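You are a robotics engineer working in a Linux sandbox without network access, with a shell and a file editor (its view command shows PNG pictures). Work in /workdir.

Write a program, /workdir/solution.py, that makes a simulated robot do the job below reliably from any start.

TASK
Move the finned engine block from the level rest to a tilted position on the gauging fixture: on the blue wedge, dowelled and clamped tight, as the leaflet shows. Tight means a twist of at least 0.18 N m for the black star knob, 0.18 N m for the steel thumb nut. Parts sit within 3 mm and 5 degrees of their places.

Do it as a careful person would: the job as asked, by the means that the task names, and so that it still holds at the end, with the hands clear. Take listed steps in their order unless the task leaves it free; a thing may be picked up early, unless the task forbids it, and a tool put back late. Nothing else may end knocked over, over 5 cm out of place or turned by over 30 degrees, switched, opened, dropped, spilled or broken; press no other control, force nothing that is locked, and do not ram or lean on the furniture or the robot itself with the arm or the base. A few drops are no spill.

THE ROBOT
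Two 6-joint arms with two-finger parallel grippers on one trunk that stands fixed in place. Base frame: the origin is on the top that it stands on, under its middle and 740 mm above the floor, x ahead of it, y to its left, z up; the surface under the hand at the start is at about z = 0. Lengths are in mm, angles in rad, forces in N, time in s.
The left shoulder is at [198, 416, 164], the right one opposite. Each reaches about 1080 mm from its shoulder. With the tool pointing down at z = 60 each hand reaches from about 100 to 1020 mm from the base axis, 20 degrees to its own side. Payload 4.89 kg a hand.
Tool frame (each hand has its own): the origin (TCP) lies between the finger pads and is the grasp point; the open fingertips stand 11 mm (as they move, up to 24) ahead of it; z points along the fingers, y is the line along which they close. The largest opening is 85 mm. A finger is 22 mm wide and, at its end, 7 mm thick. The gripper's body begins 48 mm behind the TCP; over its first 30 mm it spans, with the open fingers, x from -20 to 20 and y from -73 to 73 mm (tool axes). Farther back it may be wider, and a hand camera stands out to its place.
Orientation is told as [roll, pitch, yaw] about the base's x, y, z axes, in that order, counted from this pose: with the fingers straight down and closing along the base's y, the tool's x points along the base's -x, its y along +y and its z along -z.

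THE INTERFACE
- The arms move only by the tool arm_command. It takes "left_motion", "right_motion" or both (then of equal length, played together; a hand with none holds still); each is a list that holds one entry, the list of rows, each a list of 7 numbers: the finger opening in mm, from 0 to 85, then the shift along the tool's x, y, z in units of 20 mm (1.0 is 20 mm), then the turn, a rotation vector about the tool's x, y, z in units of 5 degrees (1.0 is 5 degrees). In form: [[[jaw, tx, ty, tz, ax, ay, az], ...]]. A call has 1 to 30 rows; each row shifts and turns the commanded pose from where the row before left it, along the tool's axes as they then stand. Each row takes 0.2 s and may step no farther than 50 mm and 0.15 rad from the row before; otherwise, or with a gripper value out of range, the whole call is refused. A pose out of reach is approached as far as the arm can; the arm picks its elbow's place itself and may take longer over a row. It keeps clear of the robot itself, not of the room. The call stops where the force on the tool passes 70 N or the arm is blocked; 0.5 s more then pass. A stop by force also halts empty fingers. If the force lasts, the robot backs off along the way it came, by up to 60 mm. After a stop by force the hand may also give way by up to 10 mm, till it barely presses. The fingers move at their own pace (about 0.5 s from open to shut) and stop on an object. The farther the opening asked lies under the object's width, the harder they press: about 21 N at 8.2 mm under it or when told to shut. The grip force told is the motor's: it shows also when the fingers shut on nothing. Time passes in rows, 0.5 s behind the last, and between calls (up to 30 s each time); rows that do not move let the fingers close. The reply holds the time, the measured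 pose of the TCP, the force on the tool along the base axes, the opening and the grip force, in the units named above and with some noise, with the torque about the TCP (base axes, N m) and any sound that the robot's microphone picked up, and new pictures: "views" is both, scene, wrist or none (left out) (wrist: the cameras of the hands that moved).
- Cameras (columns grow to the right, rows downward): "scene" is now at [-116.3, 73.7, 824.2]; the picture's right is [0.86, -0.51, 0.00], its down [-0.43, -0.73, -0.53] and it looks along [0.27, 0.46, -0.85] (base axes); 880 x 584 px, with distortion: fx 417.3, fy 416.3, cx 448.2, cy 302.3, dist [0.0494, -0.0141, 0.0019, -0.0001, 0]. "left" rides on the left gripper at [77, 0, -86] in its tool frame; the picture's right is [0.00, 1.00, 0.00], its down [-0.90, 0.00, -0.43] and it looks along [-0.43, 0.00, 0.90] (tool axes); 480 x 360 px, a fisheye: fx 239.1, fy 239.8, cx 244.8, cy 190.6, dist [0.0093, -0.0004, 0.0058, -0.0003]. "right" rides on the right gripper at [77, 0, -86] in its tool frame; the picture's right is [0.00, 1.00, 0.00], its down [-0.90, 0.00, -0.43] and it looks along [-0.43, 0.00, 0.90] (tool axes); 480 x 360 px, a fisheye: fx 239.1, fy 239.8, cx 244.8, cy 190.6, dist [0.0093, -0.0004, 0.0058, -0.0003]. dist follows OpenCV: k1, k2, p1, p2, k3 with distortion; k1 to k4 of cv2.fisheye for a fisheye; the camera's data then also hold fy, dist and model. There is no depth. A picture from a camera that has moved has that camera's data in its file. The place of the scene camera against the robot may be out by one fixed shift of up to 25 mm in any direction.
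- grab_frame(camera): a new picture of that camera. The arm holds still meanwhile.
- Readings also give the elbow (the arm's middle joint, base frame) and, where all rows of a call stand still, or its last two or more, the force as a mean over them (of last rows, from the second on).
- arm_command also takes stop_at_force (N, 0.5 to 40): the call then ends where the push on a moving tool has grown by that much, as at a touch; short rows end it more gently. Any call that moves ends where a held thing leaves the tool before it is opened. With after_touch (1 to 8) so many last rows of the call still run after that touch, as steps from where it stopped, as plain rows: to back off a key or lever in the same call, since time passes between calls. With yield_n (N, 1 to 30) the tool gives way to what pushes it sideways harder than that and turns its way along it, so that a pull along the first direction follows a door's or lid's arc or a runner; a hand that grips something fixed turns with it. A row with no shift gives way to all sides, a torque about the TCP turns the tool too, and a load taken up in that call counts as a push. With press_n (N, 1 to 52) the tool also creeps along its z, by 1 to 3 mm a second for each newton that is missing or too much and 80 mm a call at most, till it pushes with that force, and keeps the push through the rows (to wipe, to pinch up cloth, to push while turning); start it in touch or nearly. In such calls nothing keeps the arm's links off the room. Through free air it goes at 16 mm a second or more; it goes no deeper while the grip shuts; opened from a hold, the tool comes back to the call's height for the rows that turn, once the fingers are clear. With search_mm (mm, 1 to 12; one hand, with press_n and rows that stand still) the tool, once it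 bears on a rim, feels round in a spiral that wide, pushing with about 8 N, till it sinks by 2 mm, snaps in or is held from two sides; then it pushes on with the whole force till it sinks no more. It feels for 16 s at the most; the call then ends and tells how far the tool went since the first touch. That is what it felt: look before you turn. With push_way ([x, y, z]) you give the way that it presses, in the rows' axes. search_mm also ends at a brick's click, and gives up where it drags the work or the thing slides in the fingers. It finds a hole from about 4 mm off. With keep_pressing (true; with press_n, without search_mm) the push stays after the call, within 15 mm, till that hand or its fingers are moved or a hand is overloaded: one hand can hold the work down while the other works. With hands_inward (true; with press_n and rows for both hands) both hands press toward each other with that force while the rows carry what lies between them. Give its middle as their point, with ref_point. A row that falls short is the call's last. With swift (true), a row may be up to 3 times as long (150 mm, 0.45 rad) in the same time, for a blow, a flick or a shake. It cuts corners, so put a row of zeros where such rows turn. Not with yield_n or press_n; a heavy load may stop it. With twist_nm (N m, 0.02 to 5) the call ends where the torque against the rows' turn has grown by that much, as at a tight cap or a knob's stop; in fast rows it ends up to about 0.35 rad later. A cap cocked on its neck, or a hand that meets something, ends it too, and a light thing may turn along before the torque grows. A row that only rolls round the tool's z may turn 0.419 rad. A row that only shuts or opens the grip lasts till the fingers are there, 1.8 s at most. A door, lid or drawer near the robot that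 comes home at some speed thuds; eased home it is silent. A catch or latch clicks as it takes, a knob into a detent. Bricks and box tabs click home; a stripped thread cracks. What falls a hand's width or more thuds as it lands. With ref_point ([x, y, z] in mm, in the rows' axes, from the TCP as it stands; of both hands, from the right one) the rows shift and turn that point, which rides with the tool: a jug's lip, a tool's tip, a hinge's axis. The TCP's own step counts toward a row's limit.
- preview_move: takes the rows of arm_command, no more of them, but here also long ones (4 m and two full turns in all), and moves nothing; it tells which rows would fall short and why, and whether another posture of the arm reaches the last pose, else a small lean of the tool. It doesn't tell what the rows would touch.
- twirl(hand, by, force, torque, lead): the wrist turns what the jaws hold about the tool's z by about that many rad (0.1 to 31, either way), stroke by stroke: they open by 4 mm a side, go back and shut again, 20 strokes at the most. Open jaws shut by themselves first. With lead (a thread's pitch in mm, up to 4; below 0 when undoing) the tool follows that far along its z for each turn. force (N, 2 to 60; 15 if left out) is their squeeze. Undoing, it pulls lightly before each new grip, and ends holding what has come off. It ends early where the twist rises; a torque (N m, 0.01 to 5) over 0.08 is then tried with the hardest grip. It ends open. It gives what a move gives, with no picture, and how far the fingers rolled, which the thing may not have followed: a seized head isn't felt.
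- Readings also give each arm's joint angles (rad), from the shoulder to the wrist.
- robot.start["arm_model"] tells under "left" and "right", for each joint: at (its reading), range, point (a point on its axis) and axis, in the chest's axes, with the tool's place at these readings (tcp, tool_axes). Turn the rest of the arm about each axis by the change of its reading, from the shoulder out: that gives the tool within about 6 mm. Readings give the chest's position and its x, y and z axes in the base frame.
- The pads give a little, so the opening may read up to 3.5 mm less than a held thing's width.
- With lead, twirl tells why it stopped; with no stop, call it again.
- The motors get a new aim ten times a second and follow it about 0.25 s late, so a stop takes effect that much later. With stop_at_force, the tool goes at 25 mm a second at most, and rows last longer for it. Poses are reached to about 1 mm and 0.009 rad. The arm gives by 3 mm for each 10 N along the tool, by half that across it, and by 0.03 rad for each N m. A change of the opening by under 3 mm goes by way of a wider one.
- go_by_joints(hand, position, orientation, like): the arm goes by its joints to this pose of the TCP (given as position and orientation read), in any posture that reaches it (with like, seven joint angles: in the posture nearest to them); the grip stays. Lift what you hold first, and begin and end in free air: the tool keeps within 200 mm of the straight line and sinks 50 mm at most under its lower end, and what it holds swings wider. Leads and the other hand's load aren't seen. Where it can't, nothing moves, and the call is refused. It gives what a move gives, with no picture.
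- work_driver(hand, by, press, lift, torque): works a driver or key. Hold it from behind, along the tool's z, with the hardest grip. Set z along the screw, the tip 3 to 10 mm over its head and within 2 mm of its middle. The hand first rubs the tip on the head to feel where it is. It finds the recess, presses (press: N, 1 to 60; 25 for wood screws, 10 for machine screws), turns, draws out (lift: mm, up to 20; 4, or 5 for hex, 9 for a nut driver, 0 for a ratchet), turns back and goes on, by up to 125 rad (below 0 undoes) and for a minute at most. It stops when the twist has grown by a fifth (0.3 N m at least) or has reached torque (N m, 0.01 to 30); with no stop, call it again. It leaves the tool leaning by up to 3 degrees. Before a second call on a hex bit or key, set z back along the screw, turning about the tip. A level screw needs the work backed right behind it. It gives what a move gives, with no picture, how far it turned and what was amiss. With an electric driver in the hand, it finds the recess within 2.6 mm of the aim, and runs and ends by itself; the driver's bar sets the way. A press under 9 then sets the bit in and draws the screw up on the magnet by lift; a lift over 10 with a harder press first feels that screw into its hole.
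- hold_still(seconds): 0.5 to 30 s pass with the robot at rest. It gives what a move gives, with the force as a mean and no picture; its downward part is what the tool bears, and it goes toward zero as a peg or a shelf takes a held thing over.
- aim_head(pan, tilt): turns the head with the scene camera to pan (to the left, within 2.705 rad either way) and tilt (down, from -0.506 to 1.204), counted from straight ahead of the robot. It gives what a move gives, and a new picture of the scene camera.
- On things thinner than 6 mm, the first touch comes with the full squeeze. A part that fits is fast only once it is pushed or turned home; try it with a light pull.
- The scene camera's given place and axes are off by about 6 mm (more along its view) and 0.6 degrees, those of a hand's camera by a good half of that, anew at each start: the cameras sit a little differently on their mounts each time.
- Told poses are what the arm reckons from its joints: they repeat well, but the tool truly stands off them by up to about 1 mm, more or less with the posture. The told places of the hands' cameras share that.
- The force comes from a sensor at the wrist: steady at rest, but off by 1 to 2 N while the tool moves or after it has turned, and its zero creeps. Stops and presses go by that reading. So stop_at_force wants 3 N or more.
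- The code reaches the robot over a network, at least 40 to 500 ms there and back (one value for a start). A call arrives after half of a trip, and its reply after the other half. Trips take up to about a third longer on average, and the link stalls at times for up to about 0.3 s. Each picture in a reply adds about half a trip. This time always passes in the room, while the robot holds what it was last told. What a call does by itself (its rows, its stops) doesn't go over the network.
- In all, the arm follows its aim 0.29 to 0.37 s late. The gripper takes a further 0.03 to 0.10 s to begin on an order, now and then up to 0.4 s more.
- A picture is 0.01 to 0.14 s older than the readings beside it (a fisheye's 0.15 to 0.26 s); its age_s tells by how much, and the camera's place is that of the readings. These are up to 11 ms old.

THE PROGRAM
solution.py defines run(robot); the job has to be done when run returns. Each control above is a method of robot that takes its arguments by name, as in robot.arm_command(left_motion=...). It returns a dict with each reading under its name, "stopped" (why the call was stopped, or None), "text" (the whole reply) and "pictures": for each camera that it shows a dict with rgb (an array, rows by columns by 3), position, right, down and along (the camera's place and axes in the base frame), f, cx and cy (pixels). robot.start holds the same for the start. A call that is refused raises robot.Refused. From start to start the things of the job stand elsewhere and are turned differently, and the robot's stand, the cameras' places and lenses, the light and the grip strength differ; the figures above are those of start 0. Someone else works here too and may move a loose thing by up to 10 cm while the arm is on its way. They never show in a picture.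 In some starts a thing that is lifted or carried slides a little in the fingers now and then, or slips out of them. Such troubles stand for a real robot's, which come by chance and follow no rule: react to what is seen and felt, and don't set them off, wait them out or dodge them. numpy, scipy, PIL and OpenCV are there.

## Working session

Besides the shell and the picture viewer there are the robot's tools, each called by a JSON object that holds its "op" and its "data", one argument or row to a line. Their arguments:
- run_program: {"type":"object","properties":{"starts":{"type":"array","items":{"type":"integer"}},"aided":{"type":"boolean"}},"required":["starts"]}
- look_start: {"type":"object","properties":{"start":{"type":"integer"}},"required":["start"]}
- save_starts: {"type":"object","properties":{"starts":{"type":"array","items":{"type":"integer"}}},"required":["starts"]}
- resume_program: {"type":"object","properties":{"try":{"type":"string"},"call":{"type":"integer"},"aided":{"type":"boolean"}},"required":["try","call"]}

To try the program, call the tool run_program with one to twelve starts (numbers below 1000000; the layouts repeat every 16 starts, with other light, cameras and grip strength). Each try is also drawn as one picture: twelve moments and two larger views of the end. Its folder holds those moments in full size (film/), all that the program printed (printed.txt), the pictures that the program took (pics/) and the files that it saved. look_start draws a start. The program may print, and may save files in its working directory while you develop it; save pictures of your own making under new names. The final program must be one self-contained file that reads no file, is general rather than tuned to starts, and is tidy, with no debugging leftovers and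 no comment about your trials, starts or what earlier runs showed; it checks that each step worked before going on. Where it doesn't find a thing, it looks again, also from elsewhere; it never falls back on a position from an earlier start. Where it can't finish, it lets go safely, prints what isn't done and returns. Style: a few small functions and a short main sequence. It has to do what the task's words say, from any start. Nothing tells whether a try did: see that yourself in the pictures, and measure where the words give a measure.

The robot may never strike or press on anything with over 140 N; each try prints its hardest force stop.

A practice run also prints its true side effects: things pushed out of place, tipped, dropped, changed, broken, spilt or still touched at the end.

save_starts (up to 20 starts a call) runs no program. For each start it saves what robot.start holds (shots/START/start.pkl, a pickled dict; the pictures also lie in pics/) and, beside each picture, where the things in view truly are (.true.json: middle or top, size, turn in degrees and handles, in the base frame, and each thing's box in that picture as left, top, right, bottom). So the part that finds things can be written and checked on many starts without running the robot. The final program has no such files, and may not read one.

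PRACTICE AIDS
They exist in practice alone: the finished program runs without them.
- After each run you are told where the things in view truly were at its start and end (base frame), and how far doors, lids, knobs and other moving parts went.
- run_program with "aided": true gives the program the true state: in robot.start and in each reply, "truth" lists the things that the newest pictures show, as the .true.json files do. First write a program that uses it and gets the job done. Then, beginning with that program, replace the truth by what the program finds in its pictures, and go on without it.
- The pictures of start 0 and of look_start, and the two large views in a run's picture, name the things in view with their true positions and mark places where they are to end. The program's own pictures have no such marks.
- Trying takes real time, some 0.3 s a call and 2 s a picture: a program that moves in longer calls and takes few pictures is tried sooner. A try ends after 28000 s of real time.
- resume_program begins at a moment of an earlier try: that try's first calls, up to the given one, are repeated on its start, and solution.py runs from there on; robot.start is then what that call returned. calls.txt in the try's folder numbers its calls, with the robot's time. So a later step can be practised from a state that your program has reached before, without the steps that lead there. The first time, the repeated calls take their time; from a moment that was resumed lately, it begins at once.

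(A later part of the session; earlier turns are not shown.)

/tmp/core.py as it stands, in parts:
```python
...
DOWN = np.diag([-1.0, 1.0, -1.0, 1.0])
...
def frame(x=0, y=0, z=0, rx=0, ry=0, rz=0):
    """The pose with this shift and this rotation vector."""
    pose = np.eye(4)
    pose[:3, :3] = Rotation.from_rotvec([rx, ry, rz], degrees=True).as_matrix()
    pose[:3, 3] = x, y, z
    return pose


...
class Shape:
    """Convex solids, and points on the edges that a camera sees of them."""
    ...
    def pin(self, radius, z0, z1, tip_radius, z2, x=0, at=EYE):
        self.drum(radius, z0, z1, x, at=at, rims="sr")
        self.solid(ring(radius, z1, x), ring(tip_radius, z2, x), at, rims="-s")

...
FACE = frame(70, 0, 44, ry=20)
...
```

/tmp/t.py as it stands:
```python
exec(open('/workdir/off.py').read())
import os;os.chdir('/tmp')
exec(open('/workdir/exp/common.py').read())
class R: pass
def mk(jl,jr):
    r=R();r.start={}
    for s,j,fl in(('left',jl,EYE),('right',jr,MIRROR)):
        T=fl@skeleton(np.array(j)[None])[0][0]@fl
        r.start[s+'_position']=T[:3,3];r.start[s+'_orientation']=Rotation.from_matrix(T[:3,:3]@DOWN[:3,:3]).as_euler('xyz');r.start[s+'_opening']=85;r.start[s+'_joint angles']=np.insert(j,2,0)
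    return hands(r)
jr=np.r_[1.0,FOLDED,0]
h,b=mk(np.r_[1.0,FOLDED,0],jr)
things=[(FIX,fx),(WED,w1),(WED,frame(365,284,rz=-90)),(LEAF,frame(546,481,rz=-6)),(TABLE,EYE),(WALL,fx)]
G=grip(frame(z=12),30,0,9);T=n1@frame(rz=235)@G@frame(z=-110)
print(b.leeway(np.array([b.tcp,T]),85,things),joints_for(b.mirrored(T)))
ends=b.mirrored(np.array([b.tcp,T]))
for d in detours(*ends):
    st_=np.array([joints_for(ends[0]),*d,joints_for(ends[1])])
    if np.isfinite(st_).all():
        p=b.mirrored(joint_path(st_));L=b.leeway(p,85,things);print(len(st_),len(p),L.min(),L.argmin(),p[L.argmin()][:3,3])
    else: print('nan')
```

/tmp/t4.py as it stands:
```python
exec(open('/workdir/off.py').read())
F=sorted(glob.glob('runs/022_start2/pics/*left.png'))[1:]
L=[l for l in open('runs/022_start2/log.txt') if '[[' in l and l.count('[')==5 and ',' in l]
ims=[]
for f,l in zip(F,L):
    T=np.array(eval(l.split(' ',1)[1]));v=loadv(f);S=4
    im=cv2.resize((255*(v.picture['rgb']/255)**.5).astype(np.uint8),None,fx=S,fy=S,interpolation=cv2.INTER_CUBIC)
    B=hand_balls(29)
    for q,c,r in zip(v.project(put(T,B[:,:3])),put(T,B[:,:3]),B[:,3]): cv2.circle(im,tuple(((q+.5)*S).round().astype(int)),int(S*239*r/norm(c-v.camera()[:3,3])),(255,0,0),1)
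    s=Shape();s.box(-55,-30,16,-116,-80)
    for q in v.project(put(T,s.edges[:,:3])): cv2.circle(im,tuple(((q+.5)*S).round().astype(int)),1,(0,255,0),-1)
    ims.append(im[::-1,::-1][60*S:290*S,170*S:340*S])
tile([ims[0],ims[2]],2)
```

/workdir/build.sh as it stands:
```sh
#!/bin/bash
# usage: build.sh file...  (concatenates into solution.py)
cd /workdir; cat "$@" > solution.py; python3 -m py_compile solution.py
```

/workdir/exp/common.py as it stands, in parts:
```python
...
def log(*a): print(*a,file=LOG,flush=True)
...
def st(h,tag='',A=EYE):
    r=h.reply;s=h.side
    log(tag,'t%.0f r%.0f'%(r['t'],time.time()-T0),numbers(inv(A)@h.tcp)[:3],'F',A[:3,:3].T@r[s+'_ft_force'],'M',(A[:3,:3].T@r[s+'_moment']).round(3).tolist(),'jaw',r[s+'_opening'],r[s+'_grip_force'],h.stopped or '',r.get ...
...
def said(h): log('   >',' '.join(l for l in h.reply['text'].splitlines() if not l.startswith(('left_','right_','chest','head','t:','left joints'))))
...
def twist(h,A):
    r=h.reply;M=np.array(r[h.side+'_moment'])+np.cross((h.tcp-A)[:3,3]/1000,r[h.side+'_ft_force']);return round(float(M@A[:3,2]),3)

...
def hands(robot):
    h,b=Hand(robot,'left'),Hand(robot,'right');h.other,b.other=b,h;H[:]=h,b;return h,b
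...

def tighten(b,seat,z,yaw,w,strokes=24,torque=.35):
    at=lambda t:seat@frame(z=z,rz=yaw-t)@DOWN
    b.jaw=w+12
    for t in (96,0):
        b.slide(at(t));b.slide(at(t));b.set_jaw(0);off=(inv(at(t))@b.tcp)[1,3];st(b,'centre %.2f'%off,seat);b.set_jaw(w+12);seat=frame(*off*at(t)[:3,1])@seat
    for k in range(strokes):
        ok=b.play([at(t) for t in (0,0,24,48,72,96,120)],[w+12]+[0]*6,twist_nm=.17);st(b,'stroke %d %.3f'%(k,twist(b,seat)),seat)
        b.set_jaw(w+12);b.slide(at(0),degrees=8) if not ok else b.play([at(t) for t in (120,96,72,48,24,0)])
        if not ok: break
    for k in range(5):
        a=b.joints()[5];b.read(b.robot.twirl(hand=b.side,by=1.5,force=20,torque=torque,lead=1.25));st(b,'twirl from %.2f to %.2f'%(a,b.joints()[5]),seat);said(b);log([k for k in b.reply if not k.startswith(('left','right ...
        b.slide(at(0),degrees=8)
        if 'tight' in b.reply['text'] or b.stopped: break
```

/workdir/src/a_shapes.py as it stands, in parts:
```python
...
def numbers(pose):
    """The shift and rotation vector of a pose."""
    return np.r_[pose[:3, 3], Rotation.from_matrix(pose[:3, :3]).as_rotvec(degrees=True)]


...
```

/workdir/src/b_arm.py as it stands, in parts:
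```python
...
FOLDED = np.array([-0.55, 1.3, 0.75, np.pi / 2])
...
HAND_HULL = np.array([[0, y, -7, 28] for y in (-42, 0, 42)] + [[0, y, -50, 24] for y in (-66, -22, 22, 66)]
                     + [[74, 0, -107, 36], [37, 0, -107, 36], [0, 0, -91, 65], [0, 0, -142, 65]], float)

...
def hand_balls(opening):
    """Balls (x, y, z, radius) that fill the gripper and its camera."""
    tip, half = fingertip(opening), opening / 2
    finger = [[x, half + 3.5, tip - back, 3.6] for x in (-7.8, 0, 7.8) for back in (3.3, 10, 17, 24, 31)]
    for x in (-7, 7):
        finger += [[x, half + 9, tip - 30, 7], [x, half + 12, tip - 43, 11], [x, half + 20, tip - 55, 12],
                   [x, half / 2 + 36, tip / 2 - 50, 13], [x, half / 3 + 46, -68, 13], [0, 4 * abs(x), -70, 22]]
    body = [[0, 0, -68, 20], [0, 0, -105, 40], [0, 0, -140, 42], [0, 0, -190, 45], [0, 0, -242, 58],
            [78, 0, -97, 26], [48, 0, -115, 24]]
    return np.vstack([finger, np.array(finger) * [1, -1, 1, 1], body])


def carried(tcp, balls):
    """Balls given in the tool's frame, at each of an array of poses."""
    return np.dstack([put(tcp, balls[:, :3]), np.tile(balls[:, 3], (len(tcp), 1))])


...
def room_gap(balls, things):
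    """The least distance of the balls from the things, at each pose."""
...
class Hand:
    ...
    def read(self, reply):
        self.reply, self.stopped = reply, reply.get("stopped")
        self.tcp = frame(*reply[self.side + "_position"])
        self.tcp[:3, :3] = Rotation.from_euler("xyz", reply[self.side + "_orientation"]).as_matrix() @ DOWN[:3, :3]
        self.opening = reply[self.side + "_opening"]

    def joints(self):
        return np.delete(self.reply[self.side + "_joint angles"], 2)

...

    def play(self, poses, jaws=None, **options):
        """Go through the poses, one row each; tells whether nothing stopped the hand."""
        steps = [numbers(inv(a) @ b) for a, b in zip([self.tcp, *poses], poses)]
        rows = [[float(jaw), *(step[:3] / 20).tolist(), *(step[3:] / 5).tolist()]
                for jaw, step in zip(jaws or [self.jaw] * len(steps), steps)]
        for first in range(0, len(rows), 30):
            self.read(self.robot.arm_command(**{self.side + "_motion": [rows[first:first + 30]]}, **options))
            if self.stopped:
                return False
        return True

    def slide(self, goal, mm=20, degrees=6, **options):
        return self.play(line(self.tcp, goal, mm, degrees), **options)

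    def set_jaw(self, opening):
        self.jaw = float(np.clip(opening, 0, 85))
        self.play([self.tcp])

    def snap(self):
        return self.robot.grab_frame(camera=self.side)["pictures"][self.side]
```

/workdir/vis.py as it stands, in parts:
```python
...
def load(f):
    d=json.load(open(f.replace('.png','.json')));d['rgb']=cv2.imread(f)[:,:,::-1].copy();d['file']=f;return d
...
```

View /workdir/pics/m.png

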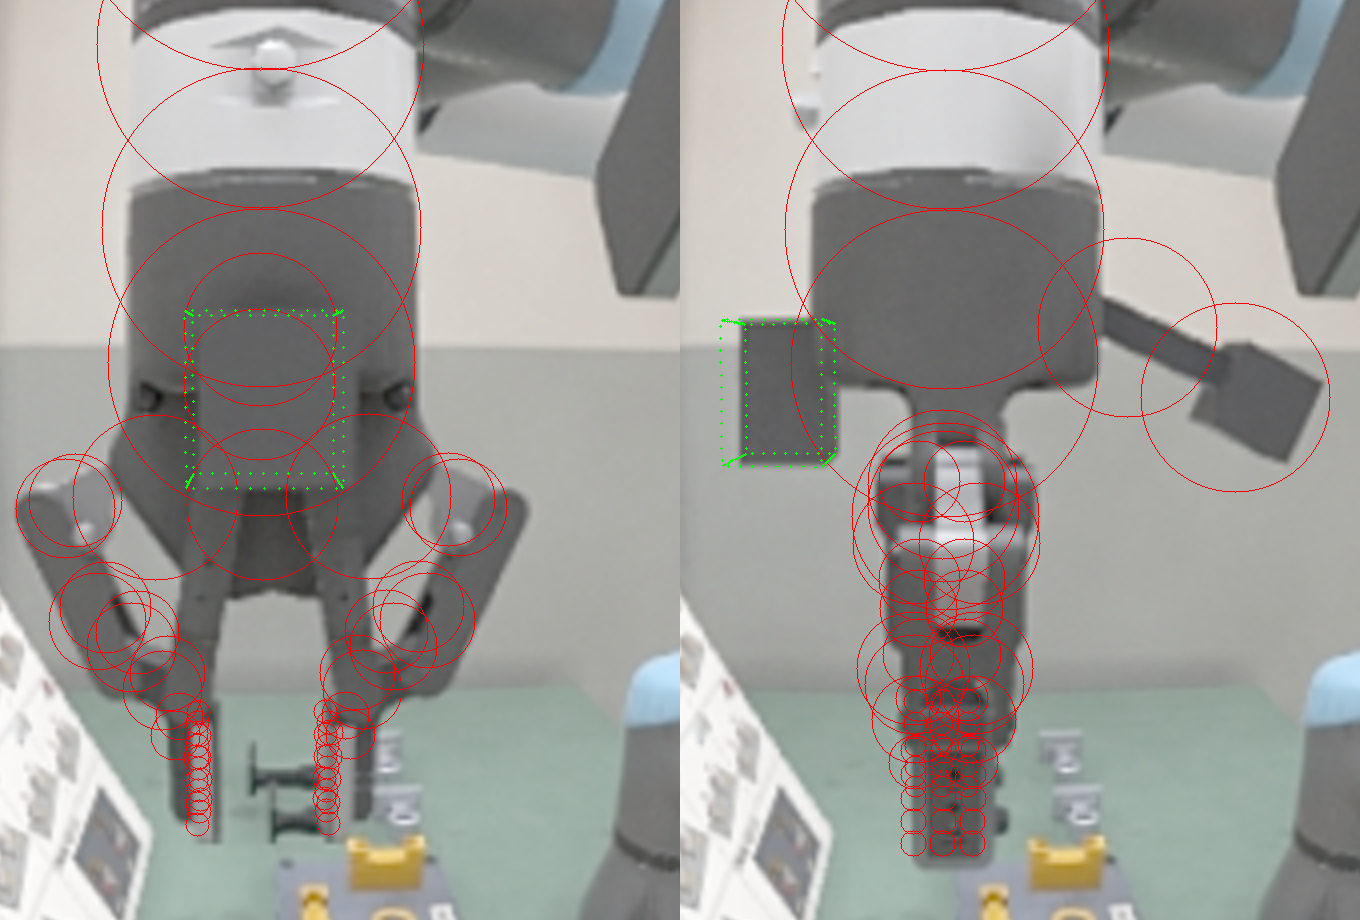

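```bash
cd /workdir && python3 - <<'E'
s=open('src/b_arm.py').read()
a=s.index('    finger = [[x, half + 3.5');b=s.index('def carried')
s=s[:a]+'''    finger = [[x, half + 3.5, tip - back, 3.6] for x in (-7.8, 0, 7.8) for back in (3.3, 10, 17, 24, 31)]
    finger += [[x, half + 8, tip - back, 5] for x in (-5, 5) for back in (10, 19, 28)]
    for x in (-9, 9):
        finger += [[x, half + 10, tip - 44, 11], [x, half + 22, tip - 45, 9], [x, half + 23, tip - 57, 12],
                   [x, half / 2 + 41, tip / 2 - 60, 12], [x, half / 3 + 51, -65, 9], [0, 30, -75, 22]]
    body = [[0, 0, -68, 20], [0, 0, -105, 40], [0, 0, -140, 42], [0, 0, -190, 45], [0, 0, -242, 58],
            [80, 0, -96, 24], [50, 0, -112, 18], [-38, 0, -96, 15]]
    box = [[-48, y, z, 6] for y in (-11, 0, 11) for z in (-84, -93, -102, -111)]
    return np.vstack([finger, np.array(finger) * [1, -1, 1, 1], body, box])


'''+s[b:]
s=s.replace("[[74, 0, -107, 36], [37, 0, -107, 36],","[[74, 0, -107, 36], [37, 0, -107, 36], [-35, 0, -97, 30],")
open('src/b_arm.py','w').write(s)
E
python3 /tmp/t4.py; cat > /tmp/t5.py <<'E'
exec(open('/tmp/t.py').read().split('jr=joints_for')[0])
h,b=mk(np.r_[1,FOLDED,0],np.r_[1,FOLDED,0])
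Y=np.arange(0,360,5)
S=Shape();S.pin(4,0,98.5,3,99.5,at=FACE);S.box(-54, 54, 28, -14, 0, at=FACE)
for jaw in (29,36,44):
  for z in (27,):
    P=np.array([n1@frame(z=z,rz=t)@DOWN for t in Y]);print(jaw,z,dict(zip(Y.tolist(),room_gap(carried(P,hand_balls(jaw)),[(S,w1)]).round().astype(int).tolist())))
E
python3 /tmp/t5.py
```

```text
[21.   15.44] [ 1.14  0.96  0.63  1.59  1.57 -1.39]
2 54 15.443991624107264 53 [285.   400.   160.75]
4 58 15.443991624107264 55 [285.   400.   160.75]
nan
nan
4 58 15.443991624107264 55 [285.   400.   160.75]
nan
nan
4 56 15.443991624107264 55 [285.   400.   160.75]
nan
nan
4 58 -99.0 50 [283.9  391.74 255.5 ]
nan
nan
nan
nan
nan
6 84 15.443991624107264 81 [285.   400.   160.75]
6 84 15.443991624107264 81 [285.   400.   160.75]
6 82 15.443991624107264 81 [285.   400.   160.75]
6 86 -99.0 78 [281.68 392.68 254.91]
nan
29 27 {0: -8, 5: -7, 10: -6, 15: -5, 20: -1, 25: 3, 30: 7, 35: 11, 40: 13, 45: 13, 50: 13, 55: 13, 60: 12, 65: 8, 70: 4, 75: 1, 80: -1, 85: 0, 90: 3, 95: 0, 100: -1, 105: 1, 110: 4, 115: 8, 120: 12, 125: 13, 130: 13, 135: 13, 140: 13, 145: 10, 150: 6, 155: 2, 160: -1, 165: -3, 170: -3, 175: -1, 180: -1, 185: -1, 190: -3, 195: -3, 200: -1, 205: 2, 210: 6, 215: 10, 220: 13, 225: 13, 230: 13, 235: 13, 240: 12, 245: 8, 250: 4, 255: 1, 260: -1, 265: 0, 270: 3, 275: 0, 280: -1, 285: 1, 290: 4, 295: 8, 300: 12, 305: 13, 310: 13, 315: 13, 320: 13, 325: 11, 330: 7, 335: 3, 340: -1, 345: -5, 350: -6, 355: -7}
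36 27 {0: -8, 5: -7, 10: -6, 15: -5, 20: -1, 25: 3, 30: 7, 35: 11, 40: 13, 45: 12, 50: 11, 55: 10, 60: 9, 65: 8, 70: 3, 75: 0, 80: -2, 85: -1, 90: 2, 95: -1, 100: -2, 105: 0, 110: 3, 115: 8, 120: 9, 125: 10, 130: 11, 135: 12, 140: 13, 145: 10, 150: 6, 155: 2, 160: -1, 165: -3, 170: -3, 175: -1, 180: -1, 185: -1, 190: -3, 195: -3, 200: -1, 205: 2, 210: 6, 215: 10, 220: 13, 225: 12, 230: 11, 235: 10, 240: 9, 245: 8, 250: 3, 255: 0, 260: -2, 265: -1, 270: 2, 275: -1, 280: -2, 285: 0, 290: 3, 295: 8, 300: 9, 305: 10, 310: 11, 315: 12, 320: 13, 325: 11, 330: 7, 335: 3, 340: -1, 345: -5, 350: -6, 355: -7}
44 27 {0: -8, 5: -7, 10: -6, 15: -5, 20: -1, 25: 3, 30: 7, 35: 11, 40: 11, 45: 10, 50: 8, 55: 7, 60: 6, 65: 5, 70: 3, 75: -1, 80: -3, 85: -2, 90: 1, 95: -2, 100: -3, 105: -1, 110: 3, 115: 5, 120: 6, 125: 7, 130: 8, 135: 10, 140: 11, 145: 10, 150: 6, 155: 2, 160: -1, 165: -3, 170: -3, 175: -1, 180: -1, 185: -1, 190: -3, 195: -3, 200: -1, 205: 2, 210: 6, 215: 10, 220: 11, 225: 10, 230: 8, 235: 7, 240: 6, 245: 5, 250: 3, 255: -1, 260: -3, 265: -2, 270: 1, 275: -2, 280: -3, 285: -1, 290: 3, 295: 5, 300: 6, 305: 7, 310: 8, 315: 10, 320: 11, 325: 11, 330: 7, 335: 3, 340: -1, 345: -5, 350: -6, 355: -7}
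```

View /workdir/pics/m.png

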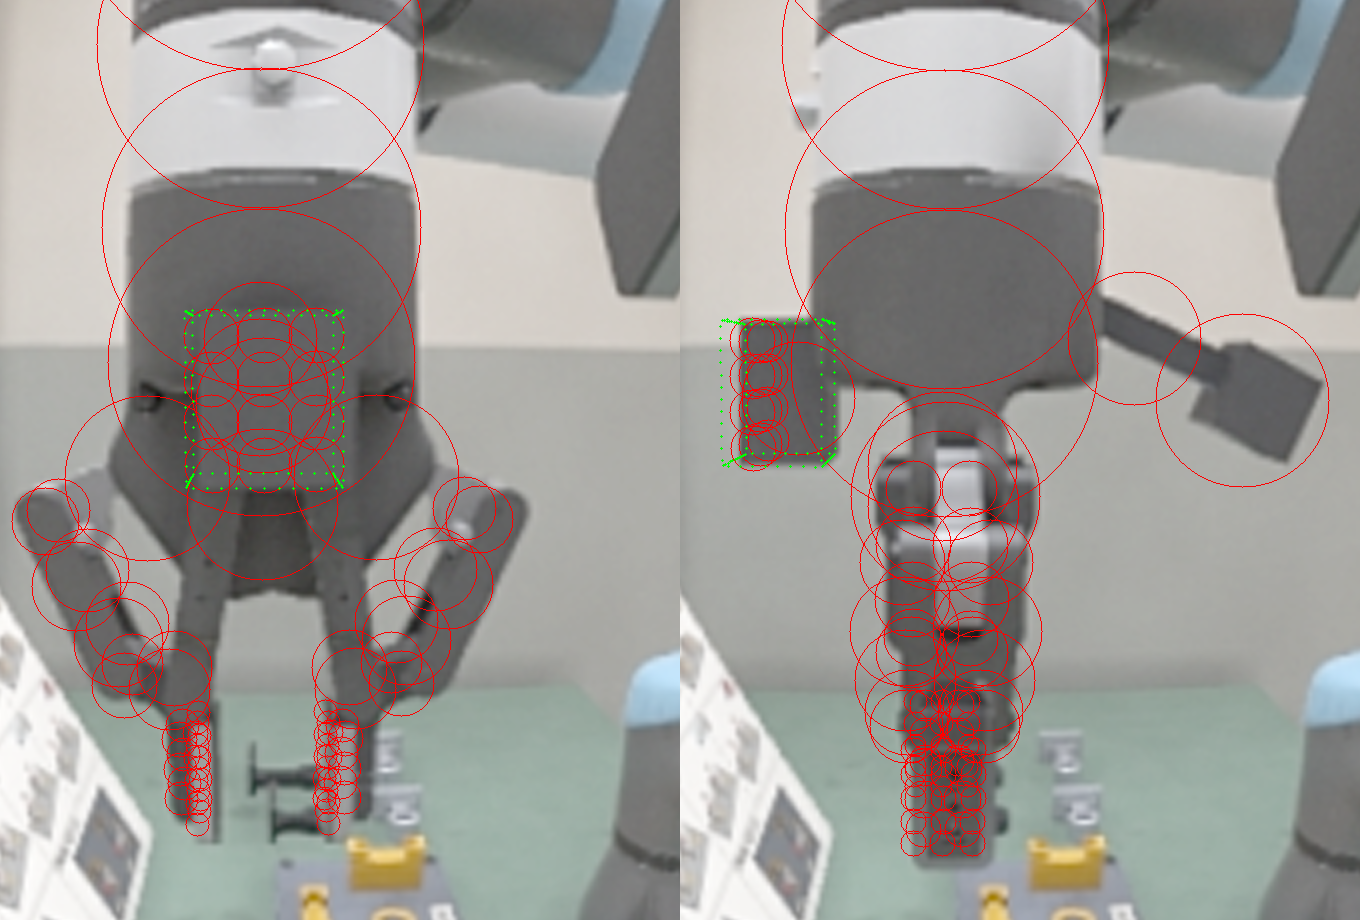

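```bash
cd /workdir && python3 - <<'E'
s=open('exp/common.py').read()
s=s[:s.index('def tighten')]+'''def tighten(b,seat,z,yaw,w,strokes=24,torque=.35):
    at=lambda t,off=6:seat@frame(z=z,rz=yaw-t)@DOWN@frame(off)
    b.jaw=w+10
    for t in (110,0):
        b.slide(at(t),degrees=8);b.slide(at(t));b.set_jaw(0);off=(inv(at(t))@b.tcp)[1,3];st(b,'centre %.2f'%off,seat);b.set_jaw(w+10);seat=frame(*off*at(t)[:3,1])@seat
    T=np.linspace(0,130,7)
    for k in range(strokes):
        ok=b.play([at(t) for t in (*T[::-1],0,0,*T[1:])] if k else [at(t) for t in (0,0,*T[1:])],[w+10]*(8 if k else 1)+[0]*7,twist_nm=.17,swift=True);st(b,'stroke %d %.3f %.2f'%(k,twist(b,seat),b.joints()[5]),seat)
        b.set_jaw(w+10)
        if not ok: break
    b.slide(at(0),degrees=8) if 0 else b.play([at(t) for t in np.linspace(yaw-np.degrees(np.arctan2(*(inv(seat)@b.tcp@DOWN)[1::-1,0]))%360,0,17)])
    for k in range(5):
        b.slide(at(-2,0),degrees=8)
        a=b.joints()[5];b.read(b.robot.twirl(hand=b.side,by=.62,force=20,torque=torque,lead=1.25));st(b,'twirl from %.2f to %.2f'%(a,b.joints()[5]),seat);said(b)
'''
open('exp/common.py','w').write(s)
E
cat > exp/m2.py <<'E'
def run(robot):
    h,b=hands(robot);b.jaw=40
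    b.slide(n1@frame(z=27.5,rz=185)@DOWN@frame(6))
    tighten(b,n1,27.5,245,30);b.snap()
E
./build.sh src/a_shapes.py src/b_arm.py exp/common.py exp/m2.py
```

```text
(no output)
```

{"op": "resume_program", "data": {
  "try": "018_start2",
  "call": 47
}}

```text
start 2: the program ran to its end; ended at 251 s after 53 calls; force stops 0; side effects: none; picture: runs/023_start2/film.png
truly, at the start (base frame, mm): blue tilt wedge middle [260.0, 187.0, 50.0], turned -90.0 degrees; steel dowel middle [163.0, 714.0, 18.0], turned -36.0 degrees; steel dowel middle [195.0, 674.0, 18.0], turned 22.0 degrees; finned engine block middle [384.0, 658.0, 39.0], turned 87.0 degrees; brass clamp disc middle [205.0, 791.0, 8.0], turned 100.0 degrees; steel thumb nut middle [193.0, 894.0, 9.0], turned -135.0 degrees; black star knob middle [504.0, 749.0, 13.0], turned 162.0 degrees; hinge pin middle [385.0, -63.0, 47.0], turned -90.0 degrees; dowel holder middle [330.0, 840.0, 8.0], turned -90.0 degrees; nylon washer middle [320.0, -37.0, 21.0], turned -90.0 degrees; hinge pin middle [385.0, -167.0, 47.0], turned -90.0 degrees; nylon washer middle [320.0, -89.0, 21.0], turned -90.0 degrees; red locking cap middle [320.0, -141.0, 18.0], turned 0.0 degrees; peg board middle [320.0, -115.0, 13.0], turned -90.0 degrees; flanged bush middle [255.0, -37.0, 18.0], turned -90.0 degrees; red tilt wedge middle [365.0, 194.0, 58.0], turned -90.0 degrees
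truly, at the end (base frame, mm): blue tilt wedge middle [285.0, 462.0, 66.0], turned -90.0 degrees; steel dowel middle [163.0, 714.0, 18.0], turned -36.0 degrees; steel dowel middle [195.0, 674.0, 18.0], turned 22.0 degrees; finned engine block middle [384.0, 658.0, 39.0], turned 87.0 degrees; brass clamp disc middle [205.0, 791.0, 8.0], turned 100.0 degrees; steel thumb nut middle [285.0, 400.0, 34.0], turned 144.0 degrees; black star knob middle [504.0, 749.0, 13.0], turned 162.0 degrees; red tilt wedge middle [365.0, 194.0, 58.0], turned -90.0 degrees; leaflet middle [546.0, 481.0, 133.0], turned -96.0 degrees; nylon washer middle [320.0, -37.0, 21.0], turned -90.0 degrees; dowel holder middle [330.0, 840.0, 8.0], turned -90.0 degrees
```

```bash
cd /workdir && cut -c1-190 runs/023_start2/log.txt
```

```text
centre -0.14 t110 r6 [ 4.1 -3.9 27.4] F [ 1.1 -1.1 -0.7] M [0.22, -0.05, -0.03] jaw 29.2 20.1  
centre -0.38 t117 r12 [ 2.1  5.4 28.3] F [-1.5  1.3  0.4] M [-0.06, 0.0, -0.03] jaw 29.6 20.0  
stroke 0 -0.003 0.71 t122 r19 [ 2.54 -4.96 27.8 ] F [-2.5 -0.1 -1.1] M [0.13, 0.05, 0.01] jaw 29.6 19.8  
stroke 1 0.020 0.72 t127 r24 [ 2.44 -4.76 27.1 ] F [-2.9  1.7 -0.2] M [-0.11, 0.0, 0.03] jaw 29.6 19.5  
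stroke 2 0.022 0.71 t132 r31 [ 2.44 -4.36 27.6 ] F [-2.1  4.5  0.2] M [-0.11, 0.04, 0.02] jaw 28.7 19.8  
stroke 3 0.017 0.71 t138 r40 [ 2.04 -3.86 27.6 ] F [-0.8  5.   0.2] M [0.15, 0.2, 0.01] jaw 29.6 19.8  
stroke 4 0.035 0.70 t144 r45 [ 2.44 -4.56 28.1 ] F [-3.3  8.2  0.4] M [0.08, 0.2, 0.03] jaw 28.7 19.5  
stroke 5 0.039 0.72 t150 r53 [ 1.94 -3.16 27.7 ] F [-8.6 13.7  0.2] M [0.17, -0.05, 0.04] jaw 28.7 19.5  
stroke 6 0.051 0.72 t156 r60 [ 2.84 -5.76 27.6 ] F [-8.3 13.5  0.1] M [0.14, 0.09, 0.06] jaw 28.7 19.5  
stroke 7 0.044 0.71 t162 r66 [ 2.34 -4.76 27.6 ] F [-8.2 14.   0.2] M [0.16, 0.13, 0.05] jaw 28.7 19.9  
stroke 8 0.041 0.71 t168 r72 [ 2.94 -5.46 27.7 ] F [-7.5 14.4 -0.3] M [0.2, 0.14, 0.04] jaw 28.7 19.8  
stroke 9 0.018 0.72 t173 r79 [ 2.94 -6.66 27.7 ] F [-7.  11.8  0.1] M [0.25, 0.03, 0.03] jaw 28.7 19.9  
stroke 10 0.029 0.71 t179 r85 [ 2.64 -5.16 26.9 ] F [-8.5 12.6  0.1] M [0.22, 0.01, 0.04] jaw 28.7 19.9  
stroke 11 0.020 0.71 t186 r92 [ 2.44 -4.96 28.1 ] F [-6.8 13.7  0.1] M [0.17, 0.05, 0.02] jaw 28.7 19.9  
stroke 12 0.020 0.72 t191 r97 [ 2.94 -6.06 27.7 ] F [-7.9 12.8 -0.3] M [0.15, 0.04, 0.03] jaw 28.7 19.9  
stroke 13 0.021 0.71 t197 r104 [ 2.74 -5.66 27.6 ] F [-7.8 12.8  0.2] M [0.2, 0.02, 0.03] jaw 28.7 19.8  
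stroke 14 0.036 0.72 t202 r112 [ 2.54 -5.26 27.2 ] F [-7.4 13.9  0. ] M [0.26, 0.06, 0.04] jaw 28.7 20.1  
stroke 15 0.038 -1.56 t207 r117 [ 1.04  2.64 27.8 ] F [-1.9  2.8  2.1] M [-0.12, 0.03, 0.03] jaw 28.7 20.4 stopped in row 10 (right hand): the torque grew by the amount asked; the commanded 
twirl from -1.60 to -0.98 t219 r130 [-0.36  0.04 27.6 ] F [-0.7  1.6  1.6] M [-0.13, 0.01, 0.01] jaw 44.4 0.1  
   > fingers rolled: 0.628 strokes: 1
twirl from -1.59 to -0.97 t227 r138 [-0.26  0.04 27.3 ] F [-1.2  1.8  1.8] M [-0.17, -0.05, 0.03] jaw 44.4 0.0  
   > fingers rolled: 0.628 strokes: 1
twirl from -1.60 to -0.98 t235 r145 [-0.26  0.04 27.  ] F [-0.5  1.5  1.4] M [-0.12, 0.06, 0.02] jaw 44.9 0.1  
   > fingers rolled: 0.628 strokes: 1
twirl from -1.59 to -0.98 t242 r152 [-0.36 -0.16 27.8 ] F [-0.5  1.7  1.5] M [-0.16, 0.06, 0.02] jaw 44.9 0.1  
   > fingers rolled: 0.628 strokes: 1
twirl from -1.59 to -0.97 t250 r160 [-0.36  0.04 26.6 ] F [-0.8  1.2  1.8] M [-0.09, 0.02, 0.03] jaw 44.9 0.1  
   > fingers rolled: 0.628 strokes: 1
```

```bash
cd /workdir && python3 - <<'E'
s=open('src/b_arm.py').read()
s=s.replace('''    def play(self, poses, jaws=None, **options):
        """Go through the poses, one row each; tells whether nothing stopped the hand."""
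        steps = [numbers(inv(a) @ b) for a, b in zip([self.tcp, *poses], poses)]''','''    def play(self, poses, jaws=None, start=None, **options):
        """Go through the poses, one row each; tells whether nothing stopped the hand."""
        steps = [numbers(inv(a) @ b) for a, b in zip([self.tcp if start is None else start, *poses], poses)]''')
open('src/b_arm.py','w').write(s)
s=open('exp/common.py').read()
s=s[:s.index('def tighten')]+'''def yaw_of(b,seat): return np.degrees(np.arctan2(*(inv(seat)@b.tcp@DOWN)[1::-1,0]))
def tighten(b,seat,z,yaw,w,strokes=30,torque=.35,off=6,span=130):
    at=lambda t,off=off:seat@frame(z=z,rz=yaw-t)@DOWN@frame(off)
    def home(t1=0):
        t=(yaw-yaw_of(b,seat)+90)%360-90;b.play([at(u) for u in np.linspace(t,t1,int(abs(t-t1)/8)+2)]+[at(t1)]*2);b.slide(at(t1))
    b.jaw=w+10
    for t in (120,0):
        home(t);b.set_jaw(0);o=(inv(at(t))@b.tcp)[1,3];st(b,'centre %.2f'%o,seat);b.set_jaw(w+10);seat=frame(*o*at(t)[:3,1])@seat
    T=np.linspace(0,span,7)
    for k in range(strokes):
        ok=b.play([at(t) for t in (0,*T[1:],span,span,*T[-2::-1])],[0]*8+[w+10]*7,start=at(0),twist_nm=.17,swift=True);st(b,'stroke %d %.3f %.2f'%(k,twist(b,seat),b.joints()[5]),seat)
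        if ok: continue
        b.set_jaw(w+10);home();b.slide(at(0,0))
        for i in range(3):
            a=b.joints()[5];b.read(b.robot.twirl(hand=b.side,by=.62,force=20,torque=torque,lead=1.25));st(b,'twirl from %.2f to %.2f'%(a,b.joints()[5]),seat);said(b);s=b.stopped
            b.slide(at(0,0),degrees=8)
            if not s: break
        else: return
        home()
'''
open('exp/common.py','w').write(s)
E
./build.sh src/a_shapes.py src/b_arm.py exp/common.py exp/m2.py
```

```text
(no output)
```

{"op": "resume_program", "data": {
  "try": "018_start2",
  "call": 47
}}

```text
start 2: the program ran to its end; ended at 479 s after 152 calls; force stops 0; side effects: none; picture: runs/024_start2/film.png
truly, at the start (base frame, mm): blue tilt wedge middle [260.0, 187.0, 50.0], turned -90.0 degrees; steel dowel middle [163.0, 714.0, 18.0], turned -36.0 degrees; steel dowel middle [195.0, 674.0, 18.0], turned 22.0 degrees; finned engine block middle [384.0, 658.0, 39.0], turned 87.0 degrees; brass clamp disc middle [205.0, 791.0, 8.0], turned 100.0 degrees; steel thumb nut middle [193.0, 894.0, 9.0], turned -135.0 degrees; black star knob middle [504.0, 749.0, 13.0], turned 162.0 degrees; hinge pin middle [385.0, -63.0, 47.0], turned -90.0 degrees; dowel holder middle [330.0, 840.0, 8.0], turned -90.0 degrees; nylon washer middle [320.0, -37.0, 21.0], turned -90.0 degrees; hinge pin middle [385.0, -167.0, 47.0], turned -90.0 degrees; nylon washer middle [320.0, -89.0, 21.0], turned -90.0 degrees; red locking cap middle [320.0, -141.0, 18.0], turned 0.0 degrees; peg board middle [320.0, -115.0, 13.0], turned -90.0 degrees; flanged bush middle [255.0, -37.0, 18.0], turned -90.0 degrees; red tilt wedge middle [365.0, 194.0, 58.0], turned -90.0 degrees
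truly, at the end (base frame, mm): blue tilt wedge middle [285.0, 462.0, 66.0], turned -90.0 degrees; steel dowel middle [163.0, 714.0, 18.0], turned -36.0 degrees; steel dowel middle [195.0, 674.0, 18.0], turned 22.0 degrees; finned engine block middle [384.0, 658.0, 39.0], turned 87.0 degrees; brass clamp disc middle [205.0, 791.0, 8.0], turned 100.0 degrees; steel thumb nut middle [285.0, 400.0, 33.0], turned 167.0 degrees; black star knob middle [504.0, 749.0, 13.0], turned 162.0 degrees; red tilt wedge middle [365.0, 194.0, 58.0], turned -90.0 degrees; leaflet middle [546.0, 481.0, 133.0], turned -96.0 degrees; nylon washer middle [320.0, -37.0, 21.0], turned -90.0 degrees; dowel holder middle [330.0, 840.0, 8.0], turned -90.0 degrees
```

```bash
cd /workdir && cut -c1-130 runs/024_start2/log.txt | grep -v '^   >' | head -70;  grep '^   >' runs/024_start2/log.txt | tail -12 | cut -c1-150
```

```text
centre 0.17 t111 r6 [ 3.5 -5.3 28.2] F [ 1.7 -0.9 -1. ] M [0.16, -0.04, -0.03] jaw 29.6 19.7  
centre -0.20 t119 r13 [ 2.34  5.5  28.  ] F [-1.3 -2.3  0.3] M [-0.02, -0.04, -0.01] jaw 29.6 19.3  
stroke 0 -0.004 -1.57 t125 r19 [ 2.92  5.21 27.6 ] F [ 0.8 -0.   0. ] M [0.01, 0.1, 0.0] jaw 40.0 0.0  
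stroke 1 0.011 -1.57 t129 r23 [ 3.02  5.41 27.6 ] F [-0.1  0.   0.3] M [-0.01, -0.02, 0.01] jaw 40.8 0.1  
stroke 2 0.011 -1.56 t133 r27 [ 3.42  5.51 27.8 ] F [-0.3 -0.3 -0.4] M [0.05, -0.03, 0.01] jaw 40.0 0.1  
stroke 3 -0.002 -1.56 t137 r32 [ 3.42  5.31 27.4 ] F [0.6 0.4 0.1] M [-0.07, 0.06, 0.0] jaw 40.5 0.1  
stroke 4 0.008 -1.57 t141 r36 [ 3.92  5.91 27.3 ] F [-0.  -0.6  0. ] M [0.08, -0.0, 0.01] jaw 39.6 0.0  
stroke 5 -0.002 -1.57 t146 r40 [ 3.92  5.71 27.4 ] F [ 0.2 -0.3 -0.4] M [0.04, 0.04, 0.0] jaw 40.0 0.2  
stroke 6 0.003 -1.56 t150 r44 [ 4.32  5.41 27.6 ] F [-0.1  0.6  0. ] M [-0.07, -0.01, 0.0] jaw 40.5 0.0  
stroke 7 -0.001 -1.57 t154 r48 [ 4.32  5.81 27.3 ] F [-0.3 -0.7  0.1] M [0.09, -0.04, 0.0] jaw 40.5 0.1  
stroke 8 0.008 -1.56 t158 r52 [ 4.42  6.01 27.6 ] F [ 0.2 -0.2  0.4] M [0.03, 0.01, 0.01] jaw 40.0 0.1  
stroke 9 -0.008 -1.57 t163 r56 [ 5.42  5.61 27.5 ] F [-0.1  0.3 -0.1] M [-0.03, -0.01, -0.01] jaw 40.0 0.0  
stroke 10 0.008 -1.56 t167 r61 [ 5.22  5.81 27.7 ] F [ 0.1 -0.2  0. ] M [0.02, 0.03, 0.01] jaw 39.6 0.1  
stroke 11 0.001 -1.57 t171 r66 [ 5.42  6.01 27.6 ] F [-0.2  0.   0.1] M [-0.01, -0.02, 0.0] jaw 40.5 0.1  
stroke 12 0.001 -1.57 t176 r71 [ 5.42  5.51 27.7 ] F [0.1 0.2 0.4] M [-0.02, 0.0, 0.0] jaw 40.5 0.0  
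stroke 13 0.003 -1.57 t180 r77 [ 5.92  5.61 27.5 ] F [-0.3  0.3  0. ] M [-0.04, -0.04, 0.0] jaw 40.0 0.1  
stroke 14 -0.001 -1.57 t184 r83 [ 5.92  5.91 27.5 ] F [-0.  -0.2  0.1] M [0.03, -0.0, 0.0] jaw 40.5 0.0  
stroke 15 -0.003 -1.57 t188 r90 [ 6.22  6.01 27.1 ] F [-0.1 -0.5  0. ] M [0.07, -0.01, 0.0] jaw 40.0 0.1  
stroke 16 -0.321 -1.07 t190 r92 [ 5.72  4.71 28.4 ] F [ 0.3 -0.  -0.2] M [0.0, 0.04, -0.32] jaw 28.7 19.4 stopped in row 5 (right 
twirl from -1.56 to -0.94 t202 r107 [-0.58  0.01 27.  ] F [0. 0. 0.] M [-0.0, -0.02, 0.0] jaw 43.5 0.1  
stroke 17 -0.163 -1.55 t208 r113 [ 2.42  5.71 28.  ] F [ 0.2 -0.6  0. ] M [0.03, -0.03, -0.16] jaw 29.2 19.7 stopped in row 2 (rig
twirl from -1.56 to -0.94 t219 r123 [ 0.42 -0.49 27.5 ] F [ 0.3 -0.6 -0.5] M [0.06, 0.03, -0.02] jaw 43.5 0.2  
stroke 18 -0.009 -1.54 t224 r129 [ 2.62  5.51 28.  ] F [-1.2  1.6 -0.4] M [0.04, 0.08, -0.02] jaw 29.2 18.7 stopped in row 3 (righ
twirl from -1.56 to -0.94 t236 r139 [ 0.12 -0.49 27.  ] F [ 0.5 -0.3 -0.3] M [0.04, 0.04, -0.01] jaw 43.5 0.1  
stroke 19 0.035 -1.50 t241 r144 [ 3.22  6.21 27.8 ] F [-1.1  2.4 -0.5] M [-0.09, 0.09, 0.02] jaw 29.2 19.3 stopped in row 3 (right
twirl from -1.56 to -0.94 t252 r154 [-1.18 -0.19 27.6 ] F [ 0.3  0.1 -0.4] M [-0.03, 0.05, 0.0] jaw 44.4 0.1  
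stroke 20 -0.160 -1.55 t258 r160 [ 2.62  5.91 27.6 ] F [-1.   1.4 -0.4] M [-0.05, -0.03, -0.17] jaw 28.7 19.6 stopped in row 3 (ri
twirl from -1.56 to -0.94 t270 r176 [-0.18  0.31 27.4 ] F [ 0.4  0.1 -0.8] M [-0.03, 0.03, 0.01] jaw 44.4 0.1  
stroke 21 -0.017 -1.52 t276 r183 [ 2.72  5.61 27.1 ] F [-1.6  1.6 -0.2] M [0.03, 0.06, -0.03] jaw 29.2 19.4 stopped in row 3 (righ
twirl from -1.56 to -0.94 t287 r197 [-0.68 -0.09 27.6 ] F [ 0.3  0.2 -0.4] M [-0.04, 0.02, -0.01] jaw 44.4 0.0  
stroke 22 0.018 -1.49 t293 r205 [ 2.82  5.51 26.9 ] F [-2.1  2.3 -0.4] M [-0.05, 0.01, 0.0] jaw 29.2 19.6 stopped in row 3 (right 
twirl from -1.56 to -0.94 t304 r218 [-0.38  0.41 27.5 ] F [ 0.4 -0.2 -0.3] M [0.02, 0.05, -0.01] jaw 44.4 0.2  
stroke 23 -0.229 -1.54 t310 r223 [ 2.42  5.31 27.8 ] F [0.2 0.8 0.4] M [-0.02, 0.06, -0.23] jaw 28.7 19.9 stopped in row 3 (right 
twirl from -1.57 to -0.95 t328 r239 [-0.28  0.11 27.3 ] F [ 0.6 -0.3 -0.1] M [0.03, 0.08, 0.0] jaw 44.4 0.1  
stroke 24 0.017 -1.50 t334 r244 [ 3.02  6.11 27.  ] F [-0.6  1.1  0.4] M [-0.04, 0.03, 0.01] jaw 29.2 18.7 stopped in row 3 (right
twirl from -1.56 to -0.95 t353 r260 [-0.38 -0.19 27.4 ] F [ 0.1 -0.3 -0.2] M [0.03, -0.01, -0.01] jaw 44.4 0.0  
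stroke 25 -0.009 -1.51 t358 r265 [ 3.32  6.11 27.4 ] F [-0.3 -0.2  0.7] M [0.07, -0.04, -0.01] jaw 29.2 19.2 stopped in row 3 (rig
twirl from -1.56 to -0.95 t377 r279 [ 0.52  0.51 27.3 ] F [-0.  -0.4 -0.2] M [0.05, -0.01, 0.0] jaw 44.4 0.0  
stroke 26 -0.260 -1.53 t382 r283 [ 2.52  5.21 27.4 ] F [-0.1 -0.2 -0.4] M [0.06, 0.01, -0.26] jaw 28.7 19.7 stopped in row 2 (righ
twirl from -1.57 to -0.96 t401 r305 [-0.28  0.61 27.8 ] F [ 0.2 -0.  -0.4] M [-0.01, 0.03, -0.01] jaw 44.4 0.2  
stroke 27 0.009 -1.50 t407 r310 [ 2.42  4.71 27.2 ] F [-1.4  1.  -0.1] M [0.09, 0.03, 0.0] jaw 29.2 19.3 stopped in row 3 (right h
twirl from -1.57 to -0.97 t426 r325 [ 0.62  0.21 27.4 ] F [ 0.1  0.1 -0.7] M [-0.03, 0.0, 0.0] jaw 44.4 0.0  
stroke 28 0.022 -1.46 t431 r330 [ 2.92  5.11 27.4 ] F [-1.3  1.8 -0.6] M [-0.01, 0.05, 0.01] jaw 29.2 19.8 stopped in row 3 (right
twirl from -1.56 to -0.95 t450 r346 [-0.18  0.41 27.7 ] F [ 0.7 -0.2  0.1] M [0.02, 0.08, -0.01] jaw 44.4 0.0  
stroke 29 -0.085 -1.49 t456 r351 [ 2.12  4.21 27.9 ] F [-0.8  0.7  0.2] M [0.08, 0.04, -0.09] jaw 29.2 19.6 stopped in row 3 (righ
twirl from -1.56 to -0.95 t475 r368 [-0.38  0.41 27.5 ] F [ 0.2 -0.8 -0.3] M [0.12, -0.0, 0.0] jaw 44.4 0.0  
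   > fingers rolled: 0.628 strokes: 1
   > fingers rolled: 0.628 strokes: 1
   > fingers rolled: 0.628 strokes: 1
   > fingers rolled: 0.628 strokes: 1
   > fingers rolled: 0.628 strokes: 1
   > fingers rolled: 0.628 strokes: 2
   > fingers rolled: 0.628 strokes: 2
   > fingers rolled: 0.628 strokes: 2
   > fingers rolled: 0.628 strokes: 2
   > fingers rolled: 0.628 strokes: 2
   > fingers rolled: 0.628 strokes: 2
   > fingers rolled: 0.628 strokes: 2
```

```bash
cd /workdir && grep -E ' (18[0-9]|19[0-9])\.' runs/024_start2/calls.txt; cat > exp/m2.py <<'E'
def run(robot):
    h,b=hands(robot);b.jaw=40;seat=n1
    at=lambda t,off=0:seat@frame(z=27.5,rz=247-t)@DOWN@frame(off)
    def roll(deg,n=1,jaw=0,**o):
        b.read(robot.arm_command(right_motion=[[[jaw,0,0,0,0,0,deg/5]]*n],**o));return round(twist(b,seat),2)
    def home(t=0): b.set_jaw(40);b.slide(at(t));b.slide(at(t));b.slide(at(t));b.set_jaw(0)
    for k in range(3):
        home();log('steps 3deg',[roll(3) for i in range(12)],b.reply['right_grip_force'])
    home(36);log('reverse 1.5deg',[roll(-1.5) for i in range(16)])
    for k in range(2):
        home();log('steps 9deg',[roll(9) for i in range(4)])
    for lim in (.25,.3,.35,.4):
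      for deg in (3,9):
        home();log('lim',lim,deg,roll(deg,36//deg,twist_nm=lim),b.joints()[5],bool(b.stopped))
    b.set_jaw(40)
E
./build.sh src/a_shapes.py src/b_arm.py exp/common.py exp/m2.py
```

```text
71 184.2 s arm_command
72 188.4 s arm_command
73 190.0 s arm_command
74 191.2 s arm_command
75 193.3 s arm_command
76 194.3 s arm_command
77 195.2 s arm_command
```

{"op": "resume_program", "data": {
  "try": "024_start2",
  "call": 72
}}

```text
start 2: the program ran to its end; ended at 349 s after 139 calls; force stops 0; side effects: none; picture: runs/025_start2/film.png
truly, at the start (base frame, mm): blue tilt wedge middle [260.0, 187.0, 50.0], turned -90.0 degrees; steel dowel middle [163.0, 714.0, 18.0], turned -36.0 degrees; steel dowel middle [195.0, 674.0, 18.0], turned 22.0 degrees; finned engine block middle [384.0, 658.0, 39.0], turned 87.0 degrees; brass clamp disc middle [205.0, 791.0, 8.0], turned 100.0 degrees; steel thumb nut middle [193.0, 894.0, 9.0], turned -135.0 degrees; black star knob middle [504.0, 749.0, 13.0], turned 162.0 degrees; hinge pin middle [385.0, -63.0, 47.0], turned -90.0 degrees; dowel holder middle [330.0, 840.0, 8.0], turned -90.0 degrees; nylon washer middle [320.0, -37.0, 21.0], turned -90.0 degrees; hinge pin middle [385.0, -167.0, 47.0], turned -90.0 degrees; nylon washer middle [320.0, -89.0, 21.0], turned -90.0 degrees; red locking cap middle [320.0, -141.0, 18.0], turned 0.0 degrees; peg board middle [320.0, -115.0, 13.0], turned -90.0 degrees; flanged bush middle [255.0, -37.0, 18.0], turned -90.0 degrees; red tilt wedge middle [365.0, 194.0, 58.0], turned -90.0 degrees
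truly, at the end (base frame, mm): blue tilt wedge middle [285.0, 462.0, 66.0], turned -90.0 degrees; steel dowel middle [163.0, 714.0, 18.0], turned -36.0 degrees; steel dowel middle [195.0, 674.0, 18.0], turned 22.0 degrees; finned engine block middle [384.0, 658.0, 39.0], turned 87.0 degrees; brass clamp disc middle [205.0, 791.0, 8.0], turned 100.0 degrees; steel thumb nut middle [285.0, 400.0, 33.0], turned 170.0 degrees; black star knob middle [504.0, 749.0, 13.0], turned 162.0 degrees; red tilt wedge middle [365.0, 194.0, 58.0], turned -90.0 degrees; leaflet middle [546.0, 481.0, 133.0], turned -96.0 degrees; nylon washer middle [320.0, -37.0, 21.0], turned -90.0 degrees; dowel holder middle [330.0, 840.0, 8.0], turned -90.0 degrees
```

```bash
cd /workdir && cut -c1-200 runs/025_start2/log.txt
```

```text
steps 3deg [0.1, 0.11, 0.04, 0.11, 0.14, 0.16, 0.2, 0.25, 0.3, 0.32, 0.3, 0.24] 19.9
steps 3deg [0.28, 0.28, 0.24, 0.21, 0.17, 0.13, 0.08, 0.08, 0.04, 0.22, 0.33, 0.28] 19.6
steps 3deg [0.31, 0.28, 0.25, 0.22, 0.2, 0.17, 0.14, 0.1, 0.04, 0.15, 0.25, 0.32] 19.5
reverse 1.5deg [-0.01, -0.13, -0.21, -0.2, -0.3, -0.34, -0.19, -0.27, -0.22, -0.17, -0.22, -0.18, -0.16, -0.19, -0.18, -0.14]
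steps 9deg [0.24, 0.14, 0.14, 0.27]
steps 9deg [0.23, 0.14, 0.03, 0.27]
lim 0.25 3 -0.17 -1.564 True
lim 0.25 9 -0.07 -1.56 True
lim 0.3 3 -0.15 -1.555 True
lim 0.3 9 -0.02 -1.517 True
lim 0.35 3 0.28 -0.977 False
lim 0.35 9 0.29 -0.984 False
lim 0.4 3 0.29 -0.972 False
lim 0.4 9 0.29 -0.981 False
```

```bash
cd /workdir
python3 - <<'E'
import json,glob,pickle
for s in range(16):
    T={}
    for f in glob.glob(f'shots/{s}/pics/*.true.json'):
        d=json.load(open(f))
        for t in (d if isinstance(d,list) else d.get('things',d)):
            T[(t['name'],tuple(t.get('middle',t.get('top'))))]=t
    print(s,'; '.join('%s %s %d'%(k[0].split()[-1],[int(x) for x in k[1]],v.get('turned',v.get('turn',0))) for k,v in sorted(T.items()) if k[0].split()[-1] in('dowel','holder','block','disc','nut','knob','leaflet')))
print(t)
m=pickle.load(open('shots/0/start.pkl','rb'))['arm_model']['left'];print(m)
E
```

```text
Traceback (most recent call last):
  File "<stdin>", line 7, in <module>
TypeError: 'NoneType' object is not iterable
```

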